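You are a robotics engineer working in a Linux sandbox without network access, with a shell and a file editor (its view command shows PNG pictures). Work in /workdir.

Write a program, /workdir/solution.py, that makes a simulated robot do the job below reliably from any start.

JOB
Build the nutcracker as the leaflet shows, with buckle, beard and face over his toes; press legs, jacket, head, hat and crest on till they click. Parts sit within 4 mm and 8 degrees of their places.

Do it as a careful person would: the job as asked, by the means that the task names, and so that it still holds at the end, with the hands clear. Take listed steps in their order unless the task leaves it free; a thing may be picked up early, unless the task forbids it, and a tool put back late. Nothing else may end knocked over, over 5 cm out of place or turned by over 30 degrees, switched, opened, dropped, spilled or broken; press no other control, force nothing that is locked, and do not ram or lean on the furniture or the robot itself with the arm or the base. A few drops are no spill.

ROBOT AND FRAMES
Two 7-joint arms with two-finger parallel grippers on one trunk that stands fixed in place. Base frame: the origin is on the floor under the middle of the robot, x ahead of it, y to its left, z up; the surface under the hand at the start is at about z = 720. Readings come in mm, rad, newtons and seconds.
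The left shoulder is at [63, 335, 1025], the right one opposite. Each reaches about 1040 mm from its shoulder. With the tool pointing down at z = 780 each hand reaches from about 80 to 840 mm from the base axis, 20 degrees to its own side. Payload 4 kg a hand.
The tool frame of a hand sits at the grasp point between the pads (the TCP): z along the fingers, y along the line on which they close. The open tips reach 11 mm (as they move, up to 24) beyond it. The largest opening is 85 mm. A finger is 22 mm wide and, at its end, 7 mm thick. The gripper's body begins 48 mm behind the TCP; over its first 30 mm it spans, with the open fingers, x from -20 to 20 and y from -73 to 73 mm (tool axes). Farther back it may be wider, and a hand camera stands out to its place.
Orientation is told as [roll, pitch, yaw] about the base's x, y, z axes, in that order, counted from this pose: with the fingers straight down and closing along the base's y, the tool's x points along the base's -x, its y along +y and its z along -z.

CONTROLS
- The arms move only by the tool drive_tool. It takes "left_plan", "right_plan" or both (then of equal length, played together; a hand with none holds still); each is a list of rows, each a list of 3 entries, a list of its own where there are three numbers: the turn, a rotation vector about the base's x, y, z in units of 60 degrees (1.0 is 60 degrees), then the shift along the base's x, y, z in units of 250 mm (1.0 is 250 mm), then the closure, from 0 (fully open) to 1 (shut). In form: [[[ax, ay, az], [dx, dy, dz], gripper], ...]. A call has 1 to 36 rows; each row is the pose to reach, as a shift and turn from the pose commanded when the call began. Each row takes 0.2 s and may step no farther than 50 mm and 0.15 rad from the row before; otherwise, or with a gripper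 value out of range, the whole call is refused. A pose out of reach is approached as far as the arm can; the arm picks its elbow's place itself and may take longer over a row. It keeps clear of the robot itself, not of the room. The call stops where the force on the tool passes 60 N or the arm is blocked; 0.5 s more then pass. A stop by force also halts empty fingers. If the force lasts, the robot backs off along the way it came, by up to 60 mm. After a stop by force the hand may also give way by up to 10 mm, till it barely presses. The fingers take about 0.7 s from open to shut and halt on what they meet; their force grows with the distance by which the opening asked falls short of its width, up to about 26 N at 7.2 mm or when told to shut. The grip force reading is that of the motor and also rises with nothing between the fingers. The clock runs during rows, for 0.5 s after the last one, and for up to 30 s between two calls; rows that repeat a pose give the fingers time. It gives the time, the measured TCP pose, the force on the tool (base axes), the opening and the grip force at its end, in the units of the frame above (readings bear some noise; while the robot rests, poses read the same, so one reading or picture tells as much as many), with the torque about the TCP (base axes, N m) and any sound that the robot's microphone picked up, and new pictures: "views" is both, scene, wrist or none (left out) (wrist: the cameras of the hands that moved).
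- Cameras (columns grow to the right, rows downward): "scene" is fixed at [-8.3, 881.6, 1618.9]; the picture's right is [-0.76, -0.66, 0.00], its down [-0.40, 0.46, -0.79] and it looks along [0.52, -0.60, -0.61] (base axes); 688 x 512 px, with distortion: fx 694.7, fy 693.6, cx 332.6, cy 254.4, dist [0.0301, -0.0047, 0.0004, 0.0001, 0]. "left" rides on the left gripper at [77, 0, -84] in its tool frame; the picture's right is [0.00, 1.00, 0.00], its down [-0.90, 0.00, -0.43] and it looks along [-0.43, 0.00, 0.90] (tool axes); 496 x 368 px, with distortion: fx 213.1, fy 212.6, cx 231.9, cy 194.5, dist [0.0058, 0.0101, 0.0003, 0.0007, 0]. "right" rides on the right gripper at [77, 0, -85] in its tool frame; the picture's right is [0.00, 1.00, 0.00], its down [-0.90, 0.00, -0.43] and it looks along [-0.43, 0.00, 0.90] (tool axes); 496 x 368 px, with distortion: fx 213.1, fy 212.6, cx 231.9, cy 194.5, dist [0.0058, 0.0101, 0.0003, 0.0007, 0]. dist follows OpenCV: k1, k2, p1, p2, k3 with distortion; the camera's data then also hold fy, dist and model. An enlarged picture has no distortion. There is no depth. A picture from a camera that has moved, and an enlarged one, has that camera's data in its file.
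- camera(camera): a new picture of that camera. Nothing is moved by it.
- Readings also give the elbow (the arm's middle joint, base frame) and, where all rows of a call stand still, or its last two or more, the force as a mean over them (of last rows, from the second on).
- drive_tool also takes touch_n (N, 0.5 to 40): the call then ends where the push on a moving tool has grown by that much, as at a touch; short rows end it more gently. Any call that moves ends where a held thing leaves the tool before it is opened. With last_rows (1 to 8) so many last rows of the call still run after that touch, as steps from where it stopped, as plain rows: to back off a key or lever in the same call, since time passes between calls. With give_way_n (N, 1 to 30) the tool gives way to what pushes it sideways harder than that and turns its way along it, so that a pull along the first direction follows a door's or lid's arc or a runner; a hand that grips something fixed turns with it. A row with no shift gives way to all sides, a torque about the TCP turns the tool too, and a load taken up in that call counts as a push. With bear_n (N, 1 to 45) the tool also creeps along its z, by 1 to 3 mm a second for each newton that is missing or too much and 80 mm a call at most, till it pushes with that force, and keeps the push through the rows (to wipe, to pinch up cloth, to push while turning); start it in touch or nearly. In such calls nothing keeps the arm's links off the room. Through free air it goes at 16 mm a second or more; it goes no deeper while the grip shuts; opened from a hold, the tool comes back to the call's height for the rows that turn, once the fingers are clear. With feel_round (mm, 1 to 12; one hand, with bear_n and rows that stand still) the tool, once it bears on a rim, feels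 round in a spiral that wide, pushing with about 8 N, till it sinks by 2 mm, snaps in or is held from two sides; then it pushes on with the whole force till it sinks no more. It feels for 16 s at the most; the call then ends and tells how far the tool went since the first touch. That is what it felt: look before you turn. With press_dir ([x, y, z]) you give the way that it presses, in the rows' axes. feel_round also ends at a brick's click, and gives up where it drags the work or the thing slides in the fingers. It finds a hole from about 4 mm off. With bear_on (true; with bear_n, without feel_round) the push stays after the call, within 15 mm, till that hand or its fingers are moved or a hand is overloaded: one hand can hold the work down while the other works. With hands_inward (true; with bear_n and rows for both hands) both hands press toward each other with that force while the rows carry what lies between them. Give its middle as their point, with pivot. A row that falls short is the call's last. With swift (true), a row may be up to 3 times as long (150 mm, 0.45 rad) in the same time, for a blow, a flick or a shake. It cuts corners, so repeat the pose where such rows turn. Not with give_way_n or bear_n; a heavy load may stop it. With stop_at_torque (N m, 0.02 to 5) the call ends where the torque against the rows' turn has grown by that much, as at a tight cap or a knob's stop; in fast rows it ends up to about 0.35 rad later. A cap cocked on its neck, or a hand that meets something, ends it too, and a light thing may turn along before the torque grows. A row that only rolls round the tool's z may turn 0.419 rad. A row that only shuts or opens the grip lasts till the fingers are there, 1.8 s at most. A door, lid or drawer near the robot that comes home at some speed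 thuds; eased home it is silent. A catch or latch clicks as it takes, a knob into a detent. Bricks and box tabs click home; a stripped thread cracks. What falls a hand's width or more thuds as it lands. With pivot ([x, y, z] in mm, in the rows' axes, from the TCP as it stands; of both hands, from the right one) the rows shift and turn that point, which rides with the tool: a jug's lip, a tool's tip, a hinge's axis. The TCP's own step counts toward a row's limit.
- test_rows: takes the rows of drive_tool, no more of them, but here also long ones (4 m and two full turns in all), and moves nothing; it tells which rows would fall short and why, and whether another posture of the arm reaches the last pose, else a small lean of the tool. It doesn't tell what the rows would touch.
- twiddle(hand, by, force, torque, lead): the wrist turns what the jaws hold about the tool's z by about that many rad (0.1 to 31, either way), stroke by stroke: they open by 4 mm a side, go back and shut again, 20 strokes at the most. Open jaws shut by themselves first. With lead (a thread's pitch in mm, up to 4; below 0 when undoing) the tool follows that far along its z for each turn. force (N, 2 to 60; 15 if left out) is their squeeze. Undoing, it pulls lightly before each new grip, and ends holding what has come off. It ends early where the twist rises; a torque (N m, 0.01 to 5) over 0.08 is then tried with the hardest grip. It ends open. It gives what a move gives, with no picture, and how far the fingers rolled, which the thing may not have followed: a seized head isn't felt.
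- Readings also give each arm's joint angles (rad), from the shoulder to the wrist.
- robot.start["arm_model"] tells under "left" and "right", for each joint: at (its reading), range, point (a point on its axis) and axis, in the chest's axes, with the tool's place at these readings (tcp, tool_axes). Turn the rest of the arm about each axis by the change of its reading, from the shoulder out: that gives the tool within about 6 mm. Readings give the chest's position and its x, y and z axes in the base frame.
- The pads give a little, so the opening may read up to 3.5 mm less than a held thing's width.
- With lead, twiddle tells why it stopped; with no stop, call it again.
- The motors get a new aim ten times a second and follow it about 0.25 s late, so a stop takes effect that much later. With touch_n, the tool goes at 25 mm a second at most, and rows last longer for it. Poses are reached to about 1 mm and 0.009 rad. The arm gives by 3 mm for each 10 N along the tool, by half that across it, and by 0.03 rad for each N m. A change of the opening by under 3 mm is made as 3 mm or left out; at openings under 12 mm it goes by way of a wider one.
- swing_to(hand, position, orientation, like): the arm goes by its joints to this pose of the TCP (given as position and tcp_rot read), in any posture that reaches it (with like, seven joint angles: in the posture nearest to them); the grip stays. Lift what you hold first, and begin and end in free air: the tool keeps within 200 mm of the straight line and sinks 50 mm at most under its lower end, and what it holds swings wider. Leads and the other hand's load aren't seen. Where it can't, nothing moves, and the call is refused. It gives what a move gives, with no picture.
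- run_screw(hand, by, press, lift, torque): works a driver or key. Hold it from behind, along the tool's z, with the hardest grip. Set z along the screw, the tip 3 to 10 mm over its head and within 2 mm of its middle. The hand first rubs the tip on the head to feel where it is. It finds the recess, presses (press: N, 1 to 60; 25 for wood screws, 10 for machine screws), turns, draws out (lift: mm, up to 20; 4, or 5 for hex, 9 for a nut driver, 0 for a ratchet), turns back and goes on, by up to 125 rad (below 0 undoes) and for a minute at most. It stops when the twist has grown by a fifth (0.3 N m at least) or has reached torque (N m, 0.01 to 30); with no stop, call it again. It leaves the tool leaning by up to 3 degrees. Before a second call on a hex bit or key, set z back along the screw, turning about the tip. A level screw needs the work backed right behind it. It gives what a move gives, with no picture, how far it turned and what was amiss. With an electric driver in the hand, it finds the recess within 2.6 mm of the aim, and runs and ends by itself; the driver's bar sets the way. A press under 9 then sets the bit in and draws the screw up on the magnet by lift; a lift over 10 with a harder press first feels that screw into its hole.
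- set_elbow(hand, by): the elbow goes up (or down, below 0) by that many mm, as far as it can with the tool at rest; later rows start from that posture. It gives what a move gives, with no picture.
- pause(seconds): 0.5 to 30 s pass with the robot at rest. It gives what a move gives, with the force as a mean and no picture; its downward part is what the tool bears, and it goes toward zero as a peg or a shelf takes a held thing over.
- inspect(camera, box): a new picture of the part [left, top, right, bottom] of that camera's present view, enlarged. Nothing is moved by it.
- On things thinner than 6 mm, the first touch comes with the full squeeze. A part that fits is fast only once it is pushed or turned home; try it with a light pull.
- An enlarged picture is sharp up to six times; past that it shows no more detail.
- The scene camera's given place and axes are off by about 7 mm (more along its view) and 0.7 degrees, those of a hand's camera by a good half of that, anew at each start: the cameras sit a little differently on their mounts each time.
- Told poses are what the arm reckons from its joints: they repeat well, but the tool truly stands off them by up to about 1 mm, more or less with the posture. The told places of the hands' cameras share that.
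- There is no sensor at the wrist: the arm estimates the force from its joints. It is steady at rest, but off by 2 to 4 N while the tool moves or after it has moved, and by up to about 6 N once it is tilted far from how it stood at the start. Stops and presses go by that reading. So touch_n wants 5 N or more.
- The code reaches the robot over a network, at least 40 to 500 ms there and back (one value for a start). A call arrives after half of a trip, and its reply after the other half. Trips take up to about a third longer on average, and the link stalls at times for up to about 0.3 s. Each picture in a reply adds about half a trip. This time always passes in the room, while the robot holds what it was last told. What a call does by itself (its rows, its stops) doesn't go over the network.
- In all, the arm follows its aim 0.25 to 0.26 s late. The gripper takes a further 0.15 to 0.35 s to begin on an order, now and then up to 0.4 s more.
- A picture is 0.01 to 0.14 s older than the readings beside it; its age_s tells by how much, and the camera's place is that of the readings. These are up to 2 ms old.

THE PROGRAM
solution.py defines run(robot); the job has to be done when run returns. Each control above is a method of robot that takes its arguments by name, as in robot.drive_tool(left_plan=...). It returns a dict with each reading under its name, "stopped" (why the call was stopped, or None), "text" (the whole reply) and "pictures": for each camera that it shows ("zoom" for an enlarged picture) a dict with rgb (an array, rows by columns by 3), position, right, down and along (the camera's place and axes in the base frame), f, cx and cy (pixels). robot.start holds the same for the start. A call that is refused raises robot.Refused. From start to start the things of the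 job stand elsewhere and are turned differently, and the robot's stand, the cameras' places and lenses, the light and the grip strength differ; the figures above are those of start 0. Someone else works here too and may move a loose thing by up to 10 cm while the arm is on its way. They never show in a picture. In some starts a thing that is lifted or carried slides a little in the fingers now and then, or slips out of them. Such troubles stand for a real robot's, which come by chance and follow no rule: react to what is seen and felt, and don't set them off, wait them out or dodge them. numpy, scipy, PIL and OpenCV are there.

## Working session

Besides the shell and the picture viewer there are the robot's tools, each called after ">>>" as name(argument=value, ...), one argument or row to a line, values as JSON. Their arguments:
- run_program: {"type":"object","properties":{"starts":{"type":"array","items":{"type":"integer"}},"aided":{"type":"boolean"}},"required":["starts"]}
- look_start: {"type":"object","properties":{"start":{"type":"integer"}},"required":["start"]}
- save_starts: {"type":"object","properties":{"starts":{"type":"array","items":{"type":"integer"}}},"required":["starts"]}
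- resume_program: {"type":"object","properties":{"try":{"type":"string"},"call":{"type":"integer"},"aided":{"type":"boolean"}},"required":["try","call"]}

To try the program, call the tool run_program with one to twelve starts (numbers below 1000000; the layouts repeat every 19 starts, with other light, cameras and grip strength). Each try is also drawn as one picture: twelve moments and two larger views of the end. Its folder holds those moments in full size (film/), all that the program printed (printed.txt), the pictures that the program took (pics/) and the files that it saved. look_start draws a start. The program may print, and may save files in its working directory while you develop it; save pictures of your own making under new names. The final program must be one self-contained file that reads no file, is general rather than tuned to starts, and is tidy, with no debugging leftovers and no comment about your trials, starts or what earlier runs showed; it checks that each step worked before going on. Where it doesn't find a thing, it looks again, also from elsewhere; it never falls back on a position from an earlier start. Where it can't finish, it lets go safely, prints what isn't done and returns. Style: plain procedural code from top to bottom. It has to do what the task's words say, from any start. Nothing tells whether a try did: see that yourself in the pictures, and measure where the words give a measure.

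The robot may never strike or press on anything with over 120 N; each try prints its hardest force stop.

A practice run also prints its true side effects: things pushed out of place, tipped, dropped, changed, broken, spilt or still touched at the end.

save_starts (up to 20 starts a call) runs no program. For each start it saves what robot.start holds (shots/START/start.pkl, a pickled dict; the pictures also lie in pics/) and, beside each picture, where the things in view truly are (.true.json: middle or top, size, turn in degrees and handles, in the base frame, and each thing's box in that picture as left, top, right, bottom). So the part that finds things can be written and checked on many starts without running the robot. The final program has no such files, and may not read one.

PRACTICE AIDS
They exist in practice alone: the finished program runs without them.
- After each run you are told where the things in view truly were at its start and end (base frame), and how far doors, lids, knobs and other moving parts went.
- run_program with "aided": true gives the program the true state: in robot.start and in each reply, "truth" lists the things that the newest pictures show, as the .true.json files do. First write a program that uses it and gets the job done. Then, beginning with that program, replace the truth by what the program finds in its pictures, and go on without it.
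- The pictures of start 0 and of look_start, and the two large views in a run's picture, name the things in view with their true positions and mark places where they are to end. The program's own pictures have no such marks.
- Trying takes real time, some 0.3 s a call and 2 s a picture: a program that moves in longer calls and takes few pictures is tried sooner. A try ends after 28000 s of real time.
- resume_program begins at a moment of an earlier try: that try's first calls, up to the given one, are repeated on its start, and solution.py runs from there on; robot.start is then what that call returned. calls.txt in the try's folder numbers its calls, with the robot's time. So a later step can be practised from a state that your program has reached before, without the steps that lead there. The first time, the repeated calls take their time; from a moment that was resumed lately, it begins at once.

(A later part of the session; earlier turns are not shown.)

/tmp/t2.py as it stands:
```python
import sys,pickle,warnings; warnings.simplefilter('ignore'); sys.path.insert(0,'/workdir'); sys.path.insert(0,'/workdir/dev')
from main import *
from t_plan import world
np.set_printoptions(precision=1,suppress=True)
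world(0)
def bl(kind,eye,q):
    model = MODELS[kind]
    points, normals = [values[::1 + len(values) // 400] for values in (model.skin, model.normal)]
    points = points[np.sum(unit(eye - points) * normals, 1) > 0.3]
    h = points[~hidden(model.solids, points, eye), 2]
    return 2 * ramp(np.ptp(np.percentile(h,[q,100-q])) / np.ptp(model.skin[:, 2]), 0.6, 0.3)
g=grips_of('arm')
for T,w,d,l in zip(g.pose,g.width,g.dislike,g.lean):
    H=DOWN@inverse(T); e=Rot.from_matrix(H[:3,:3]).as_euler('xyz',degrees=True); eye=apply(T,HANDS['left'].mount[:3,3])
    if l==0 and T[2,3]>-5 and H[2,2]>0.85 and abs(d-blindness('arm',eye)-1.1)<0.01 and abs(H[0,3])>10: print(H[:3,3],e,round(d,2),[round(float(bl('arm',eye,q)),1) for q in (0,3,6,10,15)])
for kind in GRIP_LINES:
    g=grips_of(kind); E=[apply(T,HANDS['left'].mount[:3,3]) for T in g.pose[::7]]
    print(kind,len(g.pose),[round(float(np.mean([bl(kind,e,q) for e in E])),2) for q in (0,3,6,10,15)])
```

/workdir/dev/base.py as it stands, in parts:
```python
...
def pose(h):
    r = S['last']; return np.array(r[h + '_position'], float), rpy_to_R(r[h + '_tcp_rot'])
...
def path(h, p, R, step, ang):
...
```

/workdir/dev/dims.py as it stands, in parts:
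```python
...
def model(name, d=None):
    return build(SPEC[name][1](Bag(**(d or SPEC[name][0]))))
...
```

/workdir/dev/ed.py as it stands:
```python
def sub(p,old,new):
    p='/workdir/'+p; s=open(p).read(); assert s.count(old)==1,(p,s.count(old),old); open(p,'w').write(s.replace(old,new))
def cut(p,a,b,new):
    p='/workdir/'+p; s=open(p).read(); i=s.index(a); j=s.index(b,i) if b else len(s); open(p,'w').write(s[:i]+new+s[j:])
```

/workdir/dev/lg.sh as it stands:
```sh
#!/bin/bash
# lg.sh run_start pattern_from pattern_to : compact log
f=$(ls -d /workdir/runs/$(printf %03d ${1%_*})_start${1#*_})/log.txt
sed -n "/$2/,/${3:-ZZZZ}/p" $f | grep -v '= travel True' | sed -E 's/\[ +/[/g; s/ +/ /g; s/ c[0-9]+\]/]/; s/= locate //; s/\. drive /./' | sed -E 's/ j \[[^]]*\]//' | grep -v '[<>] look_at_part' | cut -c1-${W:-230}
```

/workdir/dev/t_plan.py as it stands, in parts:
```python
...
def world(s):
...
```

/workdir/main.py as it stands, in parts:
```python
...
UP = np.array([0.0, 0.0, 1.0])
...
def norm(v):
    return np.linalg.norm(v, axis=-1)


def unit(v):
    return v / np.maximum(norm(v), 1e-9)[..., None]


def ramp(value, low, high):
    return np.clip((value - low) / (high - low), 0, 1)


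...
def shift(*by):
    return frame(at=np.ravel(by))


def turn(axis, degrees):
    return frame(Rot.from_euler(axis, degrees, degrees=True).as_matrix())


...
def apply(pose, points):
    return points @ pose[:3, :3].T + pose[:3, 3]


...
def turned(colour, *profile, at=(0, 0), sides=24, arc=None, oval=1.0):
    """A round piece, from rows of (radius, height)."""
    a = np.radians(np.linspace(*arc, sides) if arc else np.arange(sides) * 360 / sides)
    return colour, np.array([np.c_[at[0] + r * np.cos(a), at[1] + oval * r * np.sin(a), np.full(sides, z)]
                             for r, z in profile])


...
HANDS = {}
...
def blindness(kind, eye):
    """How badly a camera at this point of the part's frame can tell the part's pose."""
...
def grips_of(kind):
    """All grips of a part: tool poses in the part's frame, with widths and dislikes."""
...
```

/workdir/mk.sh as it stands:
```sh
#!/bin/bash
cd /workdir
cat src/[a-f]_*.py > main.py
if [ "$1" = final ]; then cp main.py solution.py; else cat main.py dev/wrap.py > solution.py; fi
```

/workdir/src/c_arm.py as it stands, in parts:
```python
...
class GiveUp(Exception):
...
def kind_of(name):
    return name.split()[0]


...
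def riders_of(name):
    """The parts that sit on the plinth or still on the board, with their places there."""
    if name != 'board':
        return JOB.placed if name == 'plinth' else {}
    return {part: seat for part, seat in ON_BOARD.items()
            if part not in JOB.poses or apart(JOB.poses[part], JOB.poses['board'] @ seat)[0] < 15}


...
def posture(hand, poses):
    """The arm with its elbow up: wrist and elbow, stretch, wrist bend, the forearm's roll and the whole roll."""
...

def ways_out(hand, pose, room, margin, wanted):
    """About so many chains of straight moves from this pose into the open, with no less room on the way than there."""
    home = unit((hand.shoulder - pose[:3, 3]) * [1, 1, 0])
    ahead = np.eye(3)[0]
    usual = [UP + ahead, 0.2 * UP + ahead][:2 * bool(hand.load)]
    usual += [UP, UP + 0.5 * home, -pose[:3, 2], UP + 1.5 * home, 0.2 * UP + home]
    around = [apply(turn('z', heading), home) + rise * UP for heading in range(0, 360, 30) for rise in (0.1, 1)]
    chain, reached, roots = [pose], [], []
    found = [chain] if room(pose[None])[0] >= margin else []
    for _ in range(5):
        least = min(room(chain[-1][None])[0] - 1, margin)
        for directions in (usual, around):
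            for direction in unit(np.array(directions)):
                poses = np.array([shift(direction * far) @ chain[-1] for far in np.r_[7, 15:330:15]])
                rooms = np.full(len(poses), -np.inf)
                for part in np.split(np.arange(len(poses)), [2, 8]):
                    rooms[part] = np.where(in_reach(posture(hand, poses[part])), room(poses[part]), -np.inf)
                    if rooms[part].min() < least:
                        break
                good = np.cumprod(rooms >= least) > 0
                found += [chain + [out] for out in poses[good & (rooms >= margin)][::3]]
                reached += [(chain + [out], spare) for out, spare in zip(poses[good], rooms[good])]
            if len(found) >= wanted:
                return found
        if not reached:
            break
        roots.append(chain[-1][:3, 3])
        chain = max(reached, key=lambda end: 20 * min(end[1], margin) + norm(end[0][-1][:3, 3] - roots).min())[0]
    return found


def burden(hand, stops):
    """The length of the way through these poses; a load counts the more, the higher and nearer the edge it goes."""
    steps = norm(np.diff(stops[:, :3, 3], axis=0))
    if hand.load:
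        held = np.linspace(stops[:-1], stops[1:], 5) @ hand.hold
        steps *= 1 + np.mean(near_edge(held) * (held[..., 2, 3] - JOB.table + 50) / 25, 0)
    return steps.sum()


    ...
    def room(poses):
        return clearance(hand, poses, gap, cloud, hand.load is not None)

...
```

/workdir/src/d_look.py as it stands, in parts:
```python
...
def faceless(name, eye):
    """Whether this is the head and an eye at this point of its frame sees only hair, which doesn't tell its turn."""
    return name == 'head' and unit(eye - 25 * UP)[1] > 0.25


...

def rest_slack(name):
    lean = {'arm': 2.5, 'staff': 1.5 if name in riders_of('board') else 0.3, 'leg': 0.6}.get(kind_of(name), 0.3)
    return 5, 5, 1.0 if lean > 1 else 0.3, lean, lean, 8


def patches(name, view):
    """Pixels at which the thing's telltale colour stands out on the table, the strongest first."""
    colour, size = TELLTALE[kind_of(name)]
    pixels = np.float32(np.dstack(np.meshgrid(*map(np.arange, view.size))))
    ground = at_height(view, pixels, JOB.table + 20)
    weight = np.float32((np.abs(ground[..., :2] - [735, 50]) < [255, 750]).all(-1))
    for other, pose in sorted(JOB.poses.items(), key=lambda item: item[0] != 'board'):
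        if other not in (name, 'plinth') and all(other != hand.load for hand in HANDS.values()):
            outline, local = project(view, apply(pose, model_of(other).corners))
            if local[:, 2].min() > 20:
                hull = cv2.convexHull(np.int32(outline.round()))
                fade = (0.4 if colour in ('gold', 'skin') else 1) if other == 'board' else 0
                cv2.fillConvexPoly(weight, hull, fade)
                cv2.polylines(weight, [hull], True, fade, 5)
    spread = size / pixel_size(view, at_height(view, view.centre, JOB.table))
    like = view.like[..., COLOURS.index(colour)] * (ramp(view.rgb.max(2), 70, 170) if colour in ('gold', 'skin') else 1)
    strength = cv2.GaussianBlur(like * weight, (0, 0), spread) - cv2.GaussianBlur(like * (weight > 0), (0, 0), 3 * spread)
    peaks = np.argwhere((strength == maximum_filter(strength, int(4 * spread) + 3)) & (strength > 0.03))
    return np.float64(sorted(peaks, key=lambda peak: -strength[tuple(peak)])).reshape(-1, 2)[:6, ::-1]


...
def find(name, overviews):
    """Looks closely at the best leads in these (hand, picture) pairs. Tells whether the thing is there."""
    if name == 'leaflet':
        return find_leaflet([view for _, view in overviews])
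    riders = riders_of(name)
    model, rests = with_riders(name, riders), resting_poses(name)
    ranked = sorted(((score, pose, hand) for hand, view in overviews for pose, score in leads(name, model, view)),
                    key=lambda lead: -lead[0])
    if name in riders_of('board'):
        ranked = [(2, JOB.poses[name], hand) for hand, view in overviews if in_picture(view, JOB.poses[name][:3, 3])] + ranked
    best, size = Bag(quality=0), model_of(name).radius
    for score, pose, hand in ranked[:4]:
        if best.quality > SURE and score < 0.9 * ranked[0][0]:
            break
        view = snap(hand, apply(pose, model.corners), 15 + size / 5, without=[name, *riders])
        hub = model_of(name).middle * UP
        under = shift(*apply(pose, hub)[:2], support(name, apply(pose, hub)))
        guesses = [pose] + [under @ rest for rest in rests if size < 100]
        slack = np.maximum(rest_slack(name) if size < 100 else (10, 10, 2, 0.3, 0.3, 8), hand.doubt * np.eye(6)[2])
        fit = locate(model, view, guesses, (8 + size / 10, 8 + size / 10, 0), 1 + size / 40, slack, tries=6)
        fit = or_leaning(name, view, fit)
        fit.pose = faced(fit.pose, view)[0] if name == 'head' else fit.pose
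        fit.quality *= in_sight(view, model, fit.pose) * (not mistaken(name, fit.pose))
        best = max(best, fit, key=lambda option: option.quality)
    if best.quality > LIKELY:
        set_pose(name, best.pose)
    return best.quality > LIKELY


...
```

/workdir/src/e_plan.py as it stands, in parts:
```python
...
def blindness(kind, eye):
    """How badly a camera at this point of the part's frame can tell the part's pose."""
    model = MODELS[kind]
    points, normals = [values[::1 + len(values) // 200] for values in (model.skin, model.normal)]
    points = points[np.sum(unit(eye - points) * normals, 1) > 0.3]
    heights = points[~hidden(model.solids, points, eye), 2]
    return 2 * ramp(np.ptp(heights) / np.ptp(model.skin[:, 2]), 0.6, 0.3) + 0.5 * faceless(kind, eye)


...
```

```bash
cd /workdir && sed -n '/^def posture/,/^def near_edge/p' src/c_arm.py; grep -n -A4 'def levelled' src/*.py; grep -E '^\[(29[89]|300) ' runs/058_start453/log.txt | grep drive | cut -c1-200;  W=200 dev/lg.sh 58_453 'fit_part arm 1' | grep -v -E 'plan arm|take arm|travel False' | head -30
```

```text
def posture(hand, poses):
    """The arm with its elbow up: wrist and elbow, stretch, wrist bend, the forearm's roll and the whole roll."""
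    fingers = poses[..., :3, 2]
    wrist = poses[..., :3, 3] - WRIST_TO_TCP * fingers
    stretch, out = norm(wrist - hand.shoulder), unit(wrist - hand.shoulder)
    along = np.clip((UPPER_ARM ** 2 - FOREARM ** 2 + stretch ** 2) / (2 * stretch), 0, UPPER_ARM - 0.5)[..., None]
    hinge = unit(np.cross(UP, out))
    lift = np.sqrt(UPPER_ARM ** 2 - along ** 2) * np.cross(out, hinge)
    forearm = unit(wrist - hand.shoulder - along * out - lift)
    across = np.cross(hinge, forearm)
    cosine = np.sum(forearm * fingers, -1)
    closing = poses[..., :3, 1]
    closing = closing - (np.sum(closing * forearm, -1) / (1.0001 + cosine))[..., None] * (forearm + fingers)
    return Bag(wrist=wrist, hub=hand.shoulder + along * out, lift=lift, hinge=hinge, stretch=stretch,
               bend=np.arccos(cosine.clip(-1, 1)),
               roll=np.arctan2(np.sum(fingers * hinge, -1), np.sum(fingers * across, -1)),
               twist=np.arctan2(np.sum(closing * across, -1), -np.sum(closing * hinge, -1)))


def in_reach(arm):
    return (arm.stretch > 290) & (arm.stretch < 733.5) & (arm.bend < 1.95)


def wrap(angle):
    return (angle + np.pi) % (2 * np.pi) - np.pi


def effort(hand, poses):
    """How awkward the poses are for the arm; endless where it can't reach them, or a little above them."""
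    arm = posture(hand, poses)
    raised = norm(arm.wrist + 30 * UP - hand.shoulder)
    cost = (1.2 * ramp(raised, 660, 730) ** 2 + ramp(arm.bend, 1.6, 1.95) + 0.3 * ramp(arm.bend, 0.4, 0.1)
            + 0.5 * ramp(np.abs(wrap(arm.twist - arm.roll)), 2.2, np.pi) + 0.5 * ramp(np.abs(arm.roll), 1.2, 2.2)
            + 0.4 * np.arccos(-poses[..., 2, 2].clip(-1, 1)) ** 2 + ramp(arm.hub[..., 2] + arm.lift[..., 2], 1425, 1445))
    failures = sum((np.sum(poses[..., :3, :3] * pose[:3, :3], (-1, -2)) > 2.8) & (norm(poses[..., :3, 3] - pose[:3, 3]) < 45)
                   for shunned_hand, pose in JOB.shunned if shunned_hand is hand)
    fair = in_reach(arm) & (raised < 733) & (poses[..., 2, 2] < 0.2) & (hand.side * arm.wrist[..., 1] > -180)
    return np.where(fair & (failures < 3), cost + 2 * failures, np.inf)


def near_edge(poses):
src/a_shapes.py:48:def levelled(pose):
src/a_shapes.py-49-    return shift(pose[:3, 3]) @ turn('z', np.degrees(np.arctan2(pose[1, 0], pose[0, 0])))
src/a_shapes.py-50-
src/a_shapes.py-51-
src/a_shapes.py-52-def spin(vector):
[298 t610 c166]   . drive l 2  [612.3 215.8 912. ] F [-5.3 -2.2 -0.7] gap 59.5 j [ 1.   0.9  0.9  2.4  0.1 -1.   2.6] 
[299 t611 c166]   . drive l 1  [612.6 216.  912.7] F [-4.  -0.8  0.8] gap 81.5 j [ 1.   0.9  0.9  2.4  0.1 -1.   2.6] 
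[300 t613 c166]   . drive l 8  [565.3 217.7 935.7] F [-2.4 -2.2  2.8] gap 81.5 j [ 0.9  0.7  0.7  2.5 -0.1 -1.   2.9] ['left hand out of reach, approached as far as the arm can: row 7 (row 7: joint 4 
[301 t616] > fit_part arm 1
[301 t616] = plan None
[301 t616] > nudge_clear arm 1
[302 t616] .l 1 [565.3 217.6 935.6] F [-2.3 -2.3 2.9] gap 0.0 
[303 t648] .l 1 [565.3 217.6 935.6] F [-2.3 -2.3 2.9] gap 0.0 
[304 t649] .l 1 [565.3 217.6 935.6] F [-2.2 -2.3 2.9] gap 0.0 
[305 t651] .l 1 [565.3 217.6 935.6] F [-2.3 -2.3 3. ] gap 0.0 
[306 t652] .l 1 [565.3 217.6 935.6] F [-2.2 -2.4 2.9] gap 0.0 
[307 t654] .l 1 [565.3 217.6 935.6] F [-2.2 -2.4 3. ] gap 0.0 
[308 t655] .l 1 [565.3 217.6 935.6] F [-2.2 -2.3 2.9] gap 0.0 
[309 t657] .l 1 [565.3 217.6 935.6] F [-2.3 -2.3 3. ] gap 0.0 
[310 t658] .l 1 [565.3 217.6 935.7] F [-2.2 -2.3 3. ] gap 0.0 
[311 t660] .l 1 [565.3 217.6 935.6] F [-2.2 -2.3 2.9] gap 0.0 
[312 t661] .l 1 [565.3 217.6 935.6] F [-2.2 -2.3 2.8] gap 0.0 
[313 t662] .l 1 [565.3 217.6 935.6] F [-2.2 -2.3 2.9] gap 0.0 
[314 t664] .l 1 [565.3 217.6 935.7] F [-2.2 -2.3 2.9] gap 0.0 
[315 t666] .l 1 [565.3 217.6 935.6] F [-2.2 -2.3 2.8] gap 0.0 
[316 t667] .l 1 [565.3 217.6 935.6] F [-2.2 -2.2 2.9] gap 0.0 
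[317 t668] .l 1 [565.3 217.6 935.6] F [-2.2 -2.3 2.9] gap 0.0 
[318 t670] .l 1 [565.3 217.6 935.7] F [-2.2 -2.2 2.9] gap 0.0 
[319 t671] .l 1 [565.3 217.6 935.6] F [-2.1 -2.3 2.9] gap 0.0 
[320 t673] .l 1 [565.3 217.6 935.7] F [-2.2 -2.3 2.9] gap 0.0 
[321 t674] .l 1 [565.3 217.6 935.6] F [-2.2 -2.3 3. ] gap 0.0 
[322 t676] .l 1 [565.3 217.6 935.6] F [-2.2 -2.2 3. ] gap 0.0 
[323 t677] .l 1 [565.3 217.6 935.6] F [-2.2 -2.2 3. ] gap 0.0 
[324 t679] .l 1 [565.3 217.6 935.6] F [-2.2 -2.2 2.9] gap 0.0 
[325 t680] .l 1 [565.3 217.6 935.6] F [-2.2 -2.2 2.9] gap 0.0 
[326 t681] .l 1 [565.3 217.6 935.6] F [-2.3 -2.3 3. ] gap 0.0 
[327 t683] .l 1 [565.3 217.6 935.7] F [-2.2 -2.2 3. ] gap 0.0 
[328 t685] .l 1 [565.3 217.6 935.7] F [-2.2 -2.3 3. ] gap 0.0 
```

```bash
cd /workdir && python3 - <<'E'
import sys; sys.path.insert(0,'dev')
from ed import *
sub('src/c_arm.py','''def in_reach(arm):
    return (arm.stretch > 290) & (arm.stretch < 733.5) & (arm.bend < 1.95)
''','''def overreach(arm):
    """By about how many mm the arm is too folded, too stretched or too bent at the wrist."""
    return np.max([290 - arm.stretch, arm.stretch - 733.5, 200 * (arm.bend - 1.95)], 0)


def in_reach(arm):
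    return overreach(arm) < 0
''')
cut('src/c_arm.py','def ways_out','def burden','''def ways_out(hand, pose, room, margin, wanted):
    """About so many chains of straight moves from this pose into the open, nowhere more cramped than there."""
    home, ahead = unit((hand.shoulder - pose[:3, 3]) * [1, 1, 0]), np.eye(3)[0]
    usual = [UP + ahead, 0.2 * UP + ahead] if hand.load else []
    usual += [UP, UP + 0.5 * home, -pose[:3, 2], UP + 1.5 * home, 0.2 * UP + home]
    around = [apply(turn('z', heading), home) + rise * UP for heading in range(0, 360, 30) for rise in (0.1, 1)]
    chain, reached, roots = [pose], [], []
    found = [chain] if room(pose[None])[0] >= margin and in_reach(posture(hand, pose)) else []
    for _ in range(5):
        least, strain = min(room(chain[-1][None])[0] - 1, margin), max(overreach(posture(hand, chain[-1])), 0)
        for directions in (usual, around):
            for direction in unit(np.array(directions)):
                poses = np.array([shift(direction * far) @ chain[-1] for far in np.r_[7, 15:330:15]])
                rooms, beyond = np.full(len(poses), -np.inf), overreach(posture(hand, poses))
                for part in np.split(np.arange(len(poses)), [2, 8]):
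                    rooms[part] = np.where(beyond[part] < strain, room(poses[part]), -np.inf)
                    if rooms[part].min() < least:
                        break
                good = np.cumprod(rooms >= least) > 0
                found += [chain + [out] for out in poses[good & (rooms >= margin) & (beyond < 0)][::3]]
                reached += [(chain + [out], spare) for out, spare in zip(poses[good], rooms[good])]
            if len(found) >= wanted:
                return found
        if not reached:
            break
        roots.append(chain[-1][:3, 3])
        chain = max(reached, key=lambda end: 20 * min(end[1], margin) + norm(end[0][-1][:3, 3] - roots).min())[0]
    return found


''')
cut('src/d_look.py','def rest_slack','def patches','''def rest_slack(name):
    """How far a resting part may be off: along, across and up, then rolled, tipped and turned."""
    leans = {'leg': 0.6, 'arm': 0.5, 'staff': 1.5} if name in riders_of('board') else {'leg': 0.6, 'arm': 2.5}
    lean = leans.get(kind_of(name), 0.3)
    return 5, 5, 1.0 if lean > 1 else 0.25, lean, lean, 8


''')
sub('src/e_plan.py','''    return 2 * ramp(np.ptp(heights) / np.ptp(model.skin[:, 2]), 0.6, 0.3) + 0.5 * faceless(kind, eye)''',
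'''    extent = np.ptp(np.percentile(heights, (15, 85) if kind == 'arm' else (0, 100)))     # a glimpse of sleeve is no help
    return 2 * ramp(extent / np.ptp(model.skin[:, 2]), 0.6, 0.3) + 0.5 * faceless(kind, eye)''')
E
./mk.sh; python3 /tmp/t2.py | head -14; grep -h "locate.* board+ " runs/058*/log.txt | cut -c1-150 | head -14;  for f in runs/05[2468]*/log.txt; do awk -v f=$f '/= travel False/{n++; if(n==3) print f, $0} /= travel True/{n=0}' $f; done
```

```text
[-15.5   0.  -18.7] [0. 0. 0.] 3.1 [0.0, 0.0, 0.0, 2.0, 2.0]
[-15.6   0.  -19.6] [ 0. -5.  0.] 3.1 [2.0, 2.0, 2.0, 2.0, 2.0]
[-15.4   0.  -17.9] [0. 5. 0.] 2.98 [0.0, 0.0, 0.0, 0.0, 2.0]
[-15.5   0.  -20.7] [  0. -12.   0.] 3.1 [2.0, 2.0, 2.0, 2.0, 2.0]
[-15.1   0.  -16.8] [ 0. 12.  0.] 1.1 [0.0, 0.0, 0.0, 0.0, 0.0]
[-15.    0.  -22.9] [  0. -25.   0.] 3.1 [2.0, 2.0, 2.0, 2.0, 2.0]
[-14.2   0.  -14.8] [ 0. 25.  0.] 1.1 [0.0, 0.0, 0.0, 0.0, 0.0]
[ 15.5   0.  -18.7] [   0.    0. -180.] 2.1 [0.0, 0.0, 0.0, 0.0, 0.0]
[ 15.4   0.  -17.9] [   0.    5. -180.] 1.76 [0.0, 0.0, 0.0, 0.0, 0.0]
[ 15.6   0.  -19.6] [   0.   -5. -180.] 1.2 [0.0, 0.0, 0.0, 0.0, 0.0]
[ 15.1   0.  -16.8] [  0.  12. 180.] 3.1 [0.0, 0.0, 0.0, 1.7, 2.0]
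[ 15.5   0.  -20.7] [ -0. -12. 180.] 1.1 [0.0, 0.0, 0.0, 0.0, 0.0]
[ 14.2   0.  -14.8] [  0.  25. 180.] 3.1 [2.0, 2.0, 2.0, 2.0, 2.0]
[ 15.    0.  -22.9] [ -0. -25. 180.] 1.1 [0.0, 0.0, 0.0, 0.0, 0.0]
[9 t9 c8]  = locate f1 p3 board+ q0.78 e0.86 c0.68 n1 [771.9 323.8 722.5][   0.2    0.3 -106.4] ERR [ 1.6 -2.4  2.2] yaw -0 tilt 0/0
[62 t81 c21]  = locate f14 p18 board+ q0.78 e0.85 c0.69 n1 [769.6 324.4 719.2][  -0.    -0.4 -105.6] ERR [-0.2 -1.2 -1. ] yaw 0 tilt 0/0
[11 t14 c7]  = locate f1 p3 board+ q0.79 e0.78 c0.81 n1 [703.5 435.8 713.8][  -0.    -0.1 -104.9] ERR [ 3.6 -3.1 -6.4] yaw 0 tilt 0/0
[60 t88 c23]  = locate f16 p20 board+ q0.70 e0.80 c0.58 n1 [700.2 439.9 719.4][  -0.     0.2 -104.7] ERR [ 0.2  0.7 -0.8] yaw 0 tilt 0/0
[61 t88 c23]  = locate f17 p21 board+ q0.32 e0.27 c0.41 n1 [658.2 279.  719.9][  0.1  -0.3 -20.5] ERR [ -42.1 -160.    -0.4] yaw 85 tilt 0/0
[62 t88 c23]  = locate f18 p22 board+ q0.24 e0.17 c0.39 n1 [ 560.9 -307.7  718.9][-0.1 -0.2 79.7] ERR [-139.2 -746.9   -1.4] yaw -175 tilt 0/0
[63 t88 c24]  = locate f19 p23 board+ q0.28 e0.22 c0.42 n1 [740.9 -30.3 720.4][  0.3   0.1 135.5] ERR [  41.  -469.     0.1] yaw -119 tilt 0/0
[178 t323 c81]     = locate f79 p64 board+ q0.47 e0.39 c0.62 n1 [845.  402.3 720.1][ 0.1 -0.2 75.4] ERR [145.  -36.9  -0.1] yaw -180 tilt 0/0
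[179 t323 c81]     = locate f80 p65 board+ q0.34 e0.33 c0.36 n1 [607.9 291.3 720.1][ 0.2 -0.3 90. ] ERR [ -91.9 -148.    -0.2] yaw -165 tilt 0/0
[180 t323 c81]     = locate f81 p66 board+ q0.25 e0.20 c0.35 n1 [746.9 -57.  723.8][ -0.   -0.1 179.5] ERR [  46.9 -496.     3.5] yaw -75 tilt 0/0
[181 t323 c82]     = locate f82 p67 board+ q0.26 e0.18 c0.42 n1 [722.5 510.2 717.9][   0.    0. -110.] ERR [22.5 71.2 -2.3] yaw -5 tilt 0/0
[9 t9 c8]  = locate f1 p3 board+ q0.80 e0.85 c0.74 n1 [663.2 403.7 719.7][  0.1   0.5 -96.2] ERR [ 1.   2.3 -0.6] yaw -0 tilt 0/0
[56 t68 c20]  = locate f13 p17 board+ q0.80 e0.83 c0.75 n1 [663.2 402.3 718.8][  0.    0.1 -95.8] ERR [ 1.2  1.1 -1.4] yaw 0 tilt 0/0
[11 t11 c7]  = locate f1 p3 board+ q0.85 e0.86 c0.82 n1 [760.8 425.2 710.5][ -0.2   0.2 -87.2] ERR [ 1.  -1.  -9.8] yaw -0 tilt 0/0
runs/052_start414/log.txt [157 t223 c64]   = travel False left
runs/052_start420/log.txt [344 t537 c139]   = travel False right
runs/058_start453/log.txt [301 t616 c176]   = travel False left
```

```bash
cd /workdir && python3 - <<'E'
import sys; sys.path.insert(0,'dev')
from ed import *
sub('src/d_look.py',"(10, 10, 2, 0.3, 0.3, 8)","(10, 10, 0.3, 0.3, 0.3, 8)")
sub('src/e_plan.py','''    extent = np.ptp(np.percentile(heights, (15, 85) if kind == 'arm' else (0, 100)))     # a glimpse of sleeve is no help
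    return 2 * ramp(extent / np.ptp(model.skin[:, 2]), 0.6, 0.3) + 0.5 * faceless(kind, eye)''',
'''    if kind == 'arm':
        return 2 * ramp(np.mean(heights < -13), 0.17, 0.1)       # the epaulette tends to hide the sleeve
    return 2 * ramp(np.ptp(heights) / np.ptp(model.skin[:, 2]), 0.6, 0.3) + 0.5 * faceless(kind, eye)''')
E
./mk.sh; python3 /tmp/t2.py | head -14 | cut -c1-50; cat > /tmp/t5.py <<'E'
import sys,warnings; warnings.simplefilter('ignore'); sys.path.insert(0,'/workdir'); sys.path.insert(0,'/workdir/dev')
from main import *
from t_plan import world
world(0); g=grips_of('arm'); b=np.array([blindness('arm',apply(T,HANDS['left'].mount[:3,3])) for T in g.pose]); print(len(b),b.mean(),(b>1).mean())
E
python3 /tmp/t5.py; export OMP_NUM_THREADS=1; (python3 dev/t_flow.py 0 2 4 6 8 10 12 14 16 18 arm > /tmp/pl1.txt 2>&1 & python3 dev/t_flow.py 1 3 5 7 9 11 13 15 17 arm > /tmp/pl2.txt 2>&1; wait); cat /tmp/pl1.txt /tmp/pl2.txt | sort -n
```

```text
[-15.5   0.  -18.7] [0. 0. 0.] 3.1 [0.0, 0.0, 0.0,
[-15.6   0.  -19.6] [ 0. -5.  0.] 3.1 [2.0, 2.0, 2
[-15.4   0.  -17.9] [0. 5. 0.] 1.49 [0.0, 0.0, 0.0
[-15.5   0.  -20.7] [  0. -12.   0.] 3.1 [2.0, 2.0
[-15.1   0.  -16.8] [ 0. 12.  0.] 1.1 [0.0, 0.0, 0
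[-15.    0.  -22.9] [  0. -25.   0.] 3.1 [2.0, 2.0
[-14.2   0.  -14.8] [ 0. 25.  0.] 1.1 [0.0, 0.0, 0
[ 15.5   0.  -18.7] [   0.    0. -180.] 1.1 [0.0, 
[ 15.4   0.  -17.9] [   0.    5. -180.] 1.1 [0.0, 
[ 15.6   0.  -19.6] [   0.   -5. -180.] 1.1 [0.0, 
[ 15.1   0.  -16.8] [  0.  12. 180.] 1.63 [0.0, 0.
[ 15.5   0.  -20.7] [ -0. -12. 180.] 1.1 [0.0, 0.0
[ 14.2   0.  -14.8] [  0.  25. 180.] 3.1 [2.0, 2.0
[ 15.    0.  -22.9] [ -0. -25. 180.] 1.1 [0.0, 0.0
2652 0.14361433300491958 0.07088989441930618
0 |arm l22/2 see57 |arm l22/9 see34 (7s 3m L1119 R109)
1 |arm l22/2 see34 |arm l22/9 see30 (8s 3m L1521 R0)
2 |arm l22/22 see57 |arm l22/8 see34 (8s 3m L1207 R33)
3 |arm l22/8L-8 see27 |arm l22/8L-8 see27 (8s 3m L1096 R34)
4 |arm l22/2 see30 |arm l22/9 see27 (7s 3m L1493 R2)
5 |arm l22/2 see34 |arm l22/9 see30 (8s 3m L1317 R3)
6 |arm l22/8 see34 |arm l22/22 see47 (7s 3m L1478 R29)
7 |arm l22/8 see34 |arm l22/22 see47 (7s 3m L1311 R0)
8 |arm l22/2 see49 |arm l22/9 see30 (7s 3m L1260 R203)
9 |arm l22/8 see26 |arm l22/22 see49 (7s 3m L1232 R59)
10 |arm l22/3 see27 |arm l22/22 see27 (7s 4m L1678 R56)
11 |arm l22/2 see27 |arm l22/9 see30 (7s 3m L1250 R0)
12 |arm l22/22 see39 |arm l22/8 see34 (7s 4m L1513 R0)
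13 |arm l22/22 see34 |arm l22/3 see34 (7s 3m L1034 R32)
14 |arm l22/8 see34 |arm l22/22 see34 (7s 3m L1173 R54)
15 |arm l22/12L-12 see26 |arm l22/15L-12 see27 (9s 3m L1295 R63)
16 |arm l22/3 see57 |arm l22/9 see34 (7s 3m L1003 R130)
17 |arm l22/3 see27 |arm l22/9 see27 (7s 3m L1107 R49)
18 |arm l22/12L12 see34 |arm l22/16L16 see57 (9s 3m L1303 R64)
```

```bash
cd /workdir && W=170 dev/lg.sh 58_461 'make_sure left arm 1' | grep -v -E '\] ?\.[lr] [0-9]+ \[' | grep -v -E 'f[0-9]+ p[0-9]+ (board|arm q0.[0-5])' | head -70
```

```text
[229 t383] > make_sure left arm 1
[242 t400] = look_at_place None
[242 t400] = plan arm 1 left w21.8 lean0 tilt 2 at [646.8 201.3 927.5] goal 0 end [647.6 186.6 909. ][0. 0. 92.9]
[242 t400] > take arm 1
[245 t404] > search_for arm 1
[248 t408] > find arm 1
[249 t408] f89 p76 arm 1+ q0.80 e0.72 c0.93 n229 [654.5 268. 738.3]zyz[131.6 79. -133.2] 
[249 t408] f90 p76 arm q0.91 e0.90 c0.92 n100 [651.4 258.8 754.3]zyz[126. 92.8 -91. ] ERR [1. -1.5 3. ] yaw 0 tilt 93/92
[249 t408] < find True
[249 t408] = plan arm 1 left w20.0 lean0 tilt 17 at [682.4 237.8 776.2] goal None end [595. 0. 726.2]zyz[-45. 180. 0.]
[249 t408] > take arm 1
[252 t434] f91 p77 arm q0.92 e0.89 c0.95 n3 [653.3 258.2 755.3]zyz[126.4 92.6 -88.6] ERR [3. -1.9 3.9] yaw 0 tilt 93/92
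[252 t434] f92 p77 arm q0.92 e0.89 c0.95 n231 [653.3 258.2 755.3]zyz[126.4 92.6 -88.6] ERR [3. -1.9 3.8] yaw 0 tilt 93/92
[253 t434] .l 16 {'touch_n': 10} [690.5 239.4 807.7] F [-0.2 -0.8 1.8] gap 34.0 ['left hand out of reach, approached as far as the arm can: row 8 (row 8: joint 4 at its e
[254 t439] = plan arm 1 left w20.0 lean0 tilt 19 at [685.1 237.8 776.5] goal None end [595. 0. 726.2]zyz[-45. 180. 0.]
[254 t439] > nudge_clear arm 1
[258 t465] .l 7 {'touch_n': 7.5} [703.9 192.4 779.9] F [-0.3 -1.2 0.9] gap 0.0 
[259 t467] .l 14 {'touch_n': 10} [676.4 239.3 779.9] F [-1.2 -2.2 -0.3] gap 0.0 
[262 t475] . pause l 0 {'seconds': 2} [676.4 261.4 876.4] F [0.5 0. -0.4] gap 0.0 
[263 t477] f95 p78 arm q0.74 e0.67 c0.86 n100 [639.2 247.6 737.2]zyz[172.5 82.7 81.7] ERR [5.7 7. 0.8] yaw -156 tilt 83/75
[263 t477] < nudge_clear True
[263 t477] = plan None
[263 t477] > nudge_clear arm 1
[267 t492] .l 7 {'touch_n': 7.5} [606.5 240.7 756.2] F [1.3 -0.3 1.3] gap 0.0 
[268 t494] .l 14 {'touch_n': 10} [661.9 240.8 756.9] F [-1. -0.2 -0.4] gap 0.0 
[271 t501] . pause l 0 {'seconds': 2} [639.4 240.6 852.5] F [-0.9 -0.5 1.3] gap 0.0 
[272 t504] f96 p79 arm q0.71 e0.61 c0.89 n3 [689.8 252.3 740.1]zyz[-179.2 78.4 82.2] ERR [6.2 10.8 1.1] yaw -163 tilt 78/75
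[272 t504] f97 p79 arm q0.94 e0.95 c0.93 n231 [683.6 243.4 742.9]zyz[179.9 75.6 -142. ] ERR [-0.4 1.4 2.2] yaw 0 tilt 76/75
[272 t504] < nudge_clear True
[272 t504] = plan None
[272 t504] > nudge_clear arm 1
[276 t520] .l 10 {'touch_n': 7.5} [706.1 248. 779.3] F [0.2 0. 7. ] gap 0.0 
[278 t524] .l 12 {'bear_n': 7} [736.8 215.8 754.2] F [-2.1 -0.2 -0.5] gap 0.0 
[281 t531] . pause l 0 {'seconds': 2} [736.4 216.3 854.4] F [-1.7 0.4 1.9] gap 0.0 
[282 t534] > search_for arm 1
[285 t539] > find arm 1
[285 t539] < find False
[288 t542] > find arm 1
[289 t542] f100 p83 arm 1+ q0.86 e0.81 c0.96 n229 [684.7 242.7 741.3]zyz[179.3 77.2 -142. ] 
[289 t542] < find True
[289 t542] < nudge_clear True
[289 t542] = plan None
[289 t542] > nudge_clear arm 1
[293 t561] .l 9 {'touch_n': 7.5} [707.4 247. 778.1] F [-1.3 -0.4 6.2] gap 0.0 
[295 t565] .l 12 {'bear_n': 7} [738.1 215.1 758.7] F [-1.4 0.8 1.2] gap 0.0 
[298 t572] . pause l 0 {'seconds': 2} [738.2 214.7 859.4] F [-1.4 -1.4 -0.1] gap 0.0 
[299 t574] > search_for arm 1
[302 t580] > find arm 1
[302 t580] < find False
[305 t582] > find arm 1
[306 t582] f103 p87 arm 1+ q0.87 e0.82 c0.94 n229 [684.1 242.8 741.2]zyz[179.2 77.3 -141.3] 
[306 t582] < find True
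[306 t582] < nudge_clear True
[306 t582] = plan None
[306 t582] > nudge_clear arm 1
[310 t601] .l 9 {'touch_n': 7.5} [706.5 247.1 778.2] F [-1.8 -0.2 1.5] gap 0.0 ["stopped in row 9 (left hand): the force on the tool changed by as much as was asked; the 
[311 t604] .l 12 {'bear_n': 7} [738.3 216. 759. ] F [-1.5 -1. 0.6] gap 0.0 
[314 t611] . pause l 0 {'seconds': 2} [739. 215. 859.4] F [-0.4 0.6 -0.1] gap 0.0 
[315 t614] > search_for arm 1
[318 t619] > find arm 1
[318 t619] < find False
[321 t622] > find arm 1
[322 t622] f106 p91 arm 1+ q0.86 e0.81 c0.96 n229 [683.8 242.6 741. ]zyz[179.1 77.4 -141.2] 
[322 t622] < find True
[322 t622] < nudge_clear True
[322 t622] = plan None
[322 t622] > nudge_clear arm 1
[326 t639] .l 9 {'touch_n': 7.5} [707.4 246.1 777.7] F [-1.8 -0.7 3.2] gap 0.0 ["stopped in row 9 (left hand): the force on the tool changed by as much as was asked; the 
[328 t642] .l 12 {'bear_n': 7} [738.7 214.2 758.7] F [-1.1 0.6 0.9] gap 0.0 
[331 t650] . pause l 0 {'seconds': 2} [738.9 214.6 858.6] F [-1.7 -0.2 0.9] gap 0.0 
```

```bash
cd /workdir; ls dev; wc -l src/*.py main.py; ls dev/hook.py 2>/dev/null
```

```text
an.py
base.py
dims.py
ed.py
errs.py
fit1.py
fit2.pkl
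fit2.py
flow_all.sh
geo.py
hk.sh
hook_drop.py
lay.py
leaflets.json
lg.sh
moved.py
pk.py
qs.py
replay.py
resume_hook.py
sheet.py
slips.py
t.py
t_arm.py
t_board.py
t_face.py
t_face2.py
t_fall.py
t_falls.py
t_fig.py
t_fig2.py
t_flow.py
t_foot.py
t_gap.py
t_hand.py
t_head.py
t_ins.py
t_jit.py
t_leads.py
t_leaf2.py
t_leaflet.py
t_lean.py
t_plan.py
t_slips.py
t_spin.py
t_state.py
t_tip.py
truth.py
unwrap.py
wrap.py
   211 src/a_shapes.py
   234 src/b_vision.py
   400 src/c_arm.py
   534 src/d_look.py
   210 src/e_plan.py
   472 src/f_steps.py
  2061 main.py
  4122 total
```

```bash
cd /workdir; sed -n '/^def nudge_clear/,/^def [a-m]/p' src/f_steps.py | head -120; grep -n '^def ' src/f_steps.py
```

```text
def nudge_clear(name):
    """Pushes a part that no grip reaches out of its corner, and finds it again. Tells whether it did."""
    for spot, stroke, beside in nudges(name):
        if hand := put_finger(name, spot, (20, 40), stroke, beside):
            rows = between(tool(hand), shift(stroke) @ tool(hand), step=4)
            if beside:
                drive(hand, rows, touch_n=10)
            else:
                press(hand, 7, rows)
            lift_finger(hand)
            JOB.poses[name] = shift(0.8 * stroke) @ JOB.poses[name]
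            draw_back(hand)
            find_again(hand, name, JOB.poses[name])
            return True
    return False


def push_down(name, force):
    """Presses on the top of a part with shut fingers. Gives the hand that did."""
    spot = apply(JOB.poses[name], np.array([-8 * (kind_of(name) == 'arm'), 0, model_of(name).corners[:, 2].max()]))
    if hand := put_finger(name, spot, (10, 20)):
        press(hand, force, [tool(hand)] * 8)
        lift_finger(hand)
        fingers(hand, 85)
    return hand


def make_sure(hand, name, place):
22:def hover(name):
27:def free_places(name):
31:def backed_off(hand, pose, rise=0):
37:def draw_back(hand):
45:def let_go(hand, rest):
52:def find_again(hand, name, left_at):
61:def lose(hand):
78:def take(name, move):
109:def lift(hand, name, grip, lean):
120:def holds_steady(hand):
133:def lower(hand, rest):
140:def note_dangling(hand):
149:def put_aside(hand):
168:def start_over(hand):
181:def set_down(hand, rest):
191:def lookout(hand, above, carriers):
213:def measure_figure(hand, place, carriers):
227:def find_tip(hand, top):
240:def work_in(hand, name, seat, grope):
276:def put_on(hand, name, place, grope):
308:def put_finger(name, spot, tilts, stroke=np.zeros(3), beside=False):
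327:def lift_finger(hand):
331:def nudges(name):
349:def nudge_clear(name):
366:def push_down(name, force):
376:def make_sure(hand, name, place):
393:def fit_part(name):
442:def get_bearings():
449:def look_over():
456:def run(robot):
```

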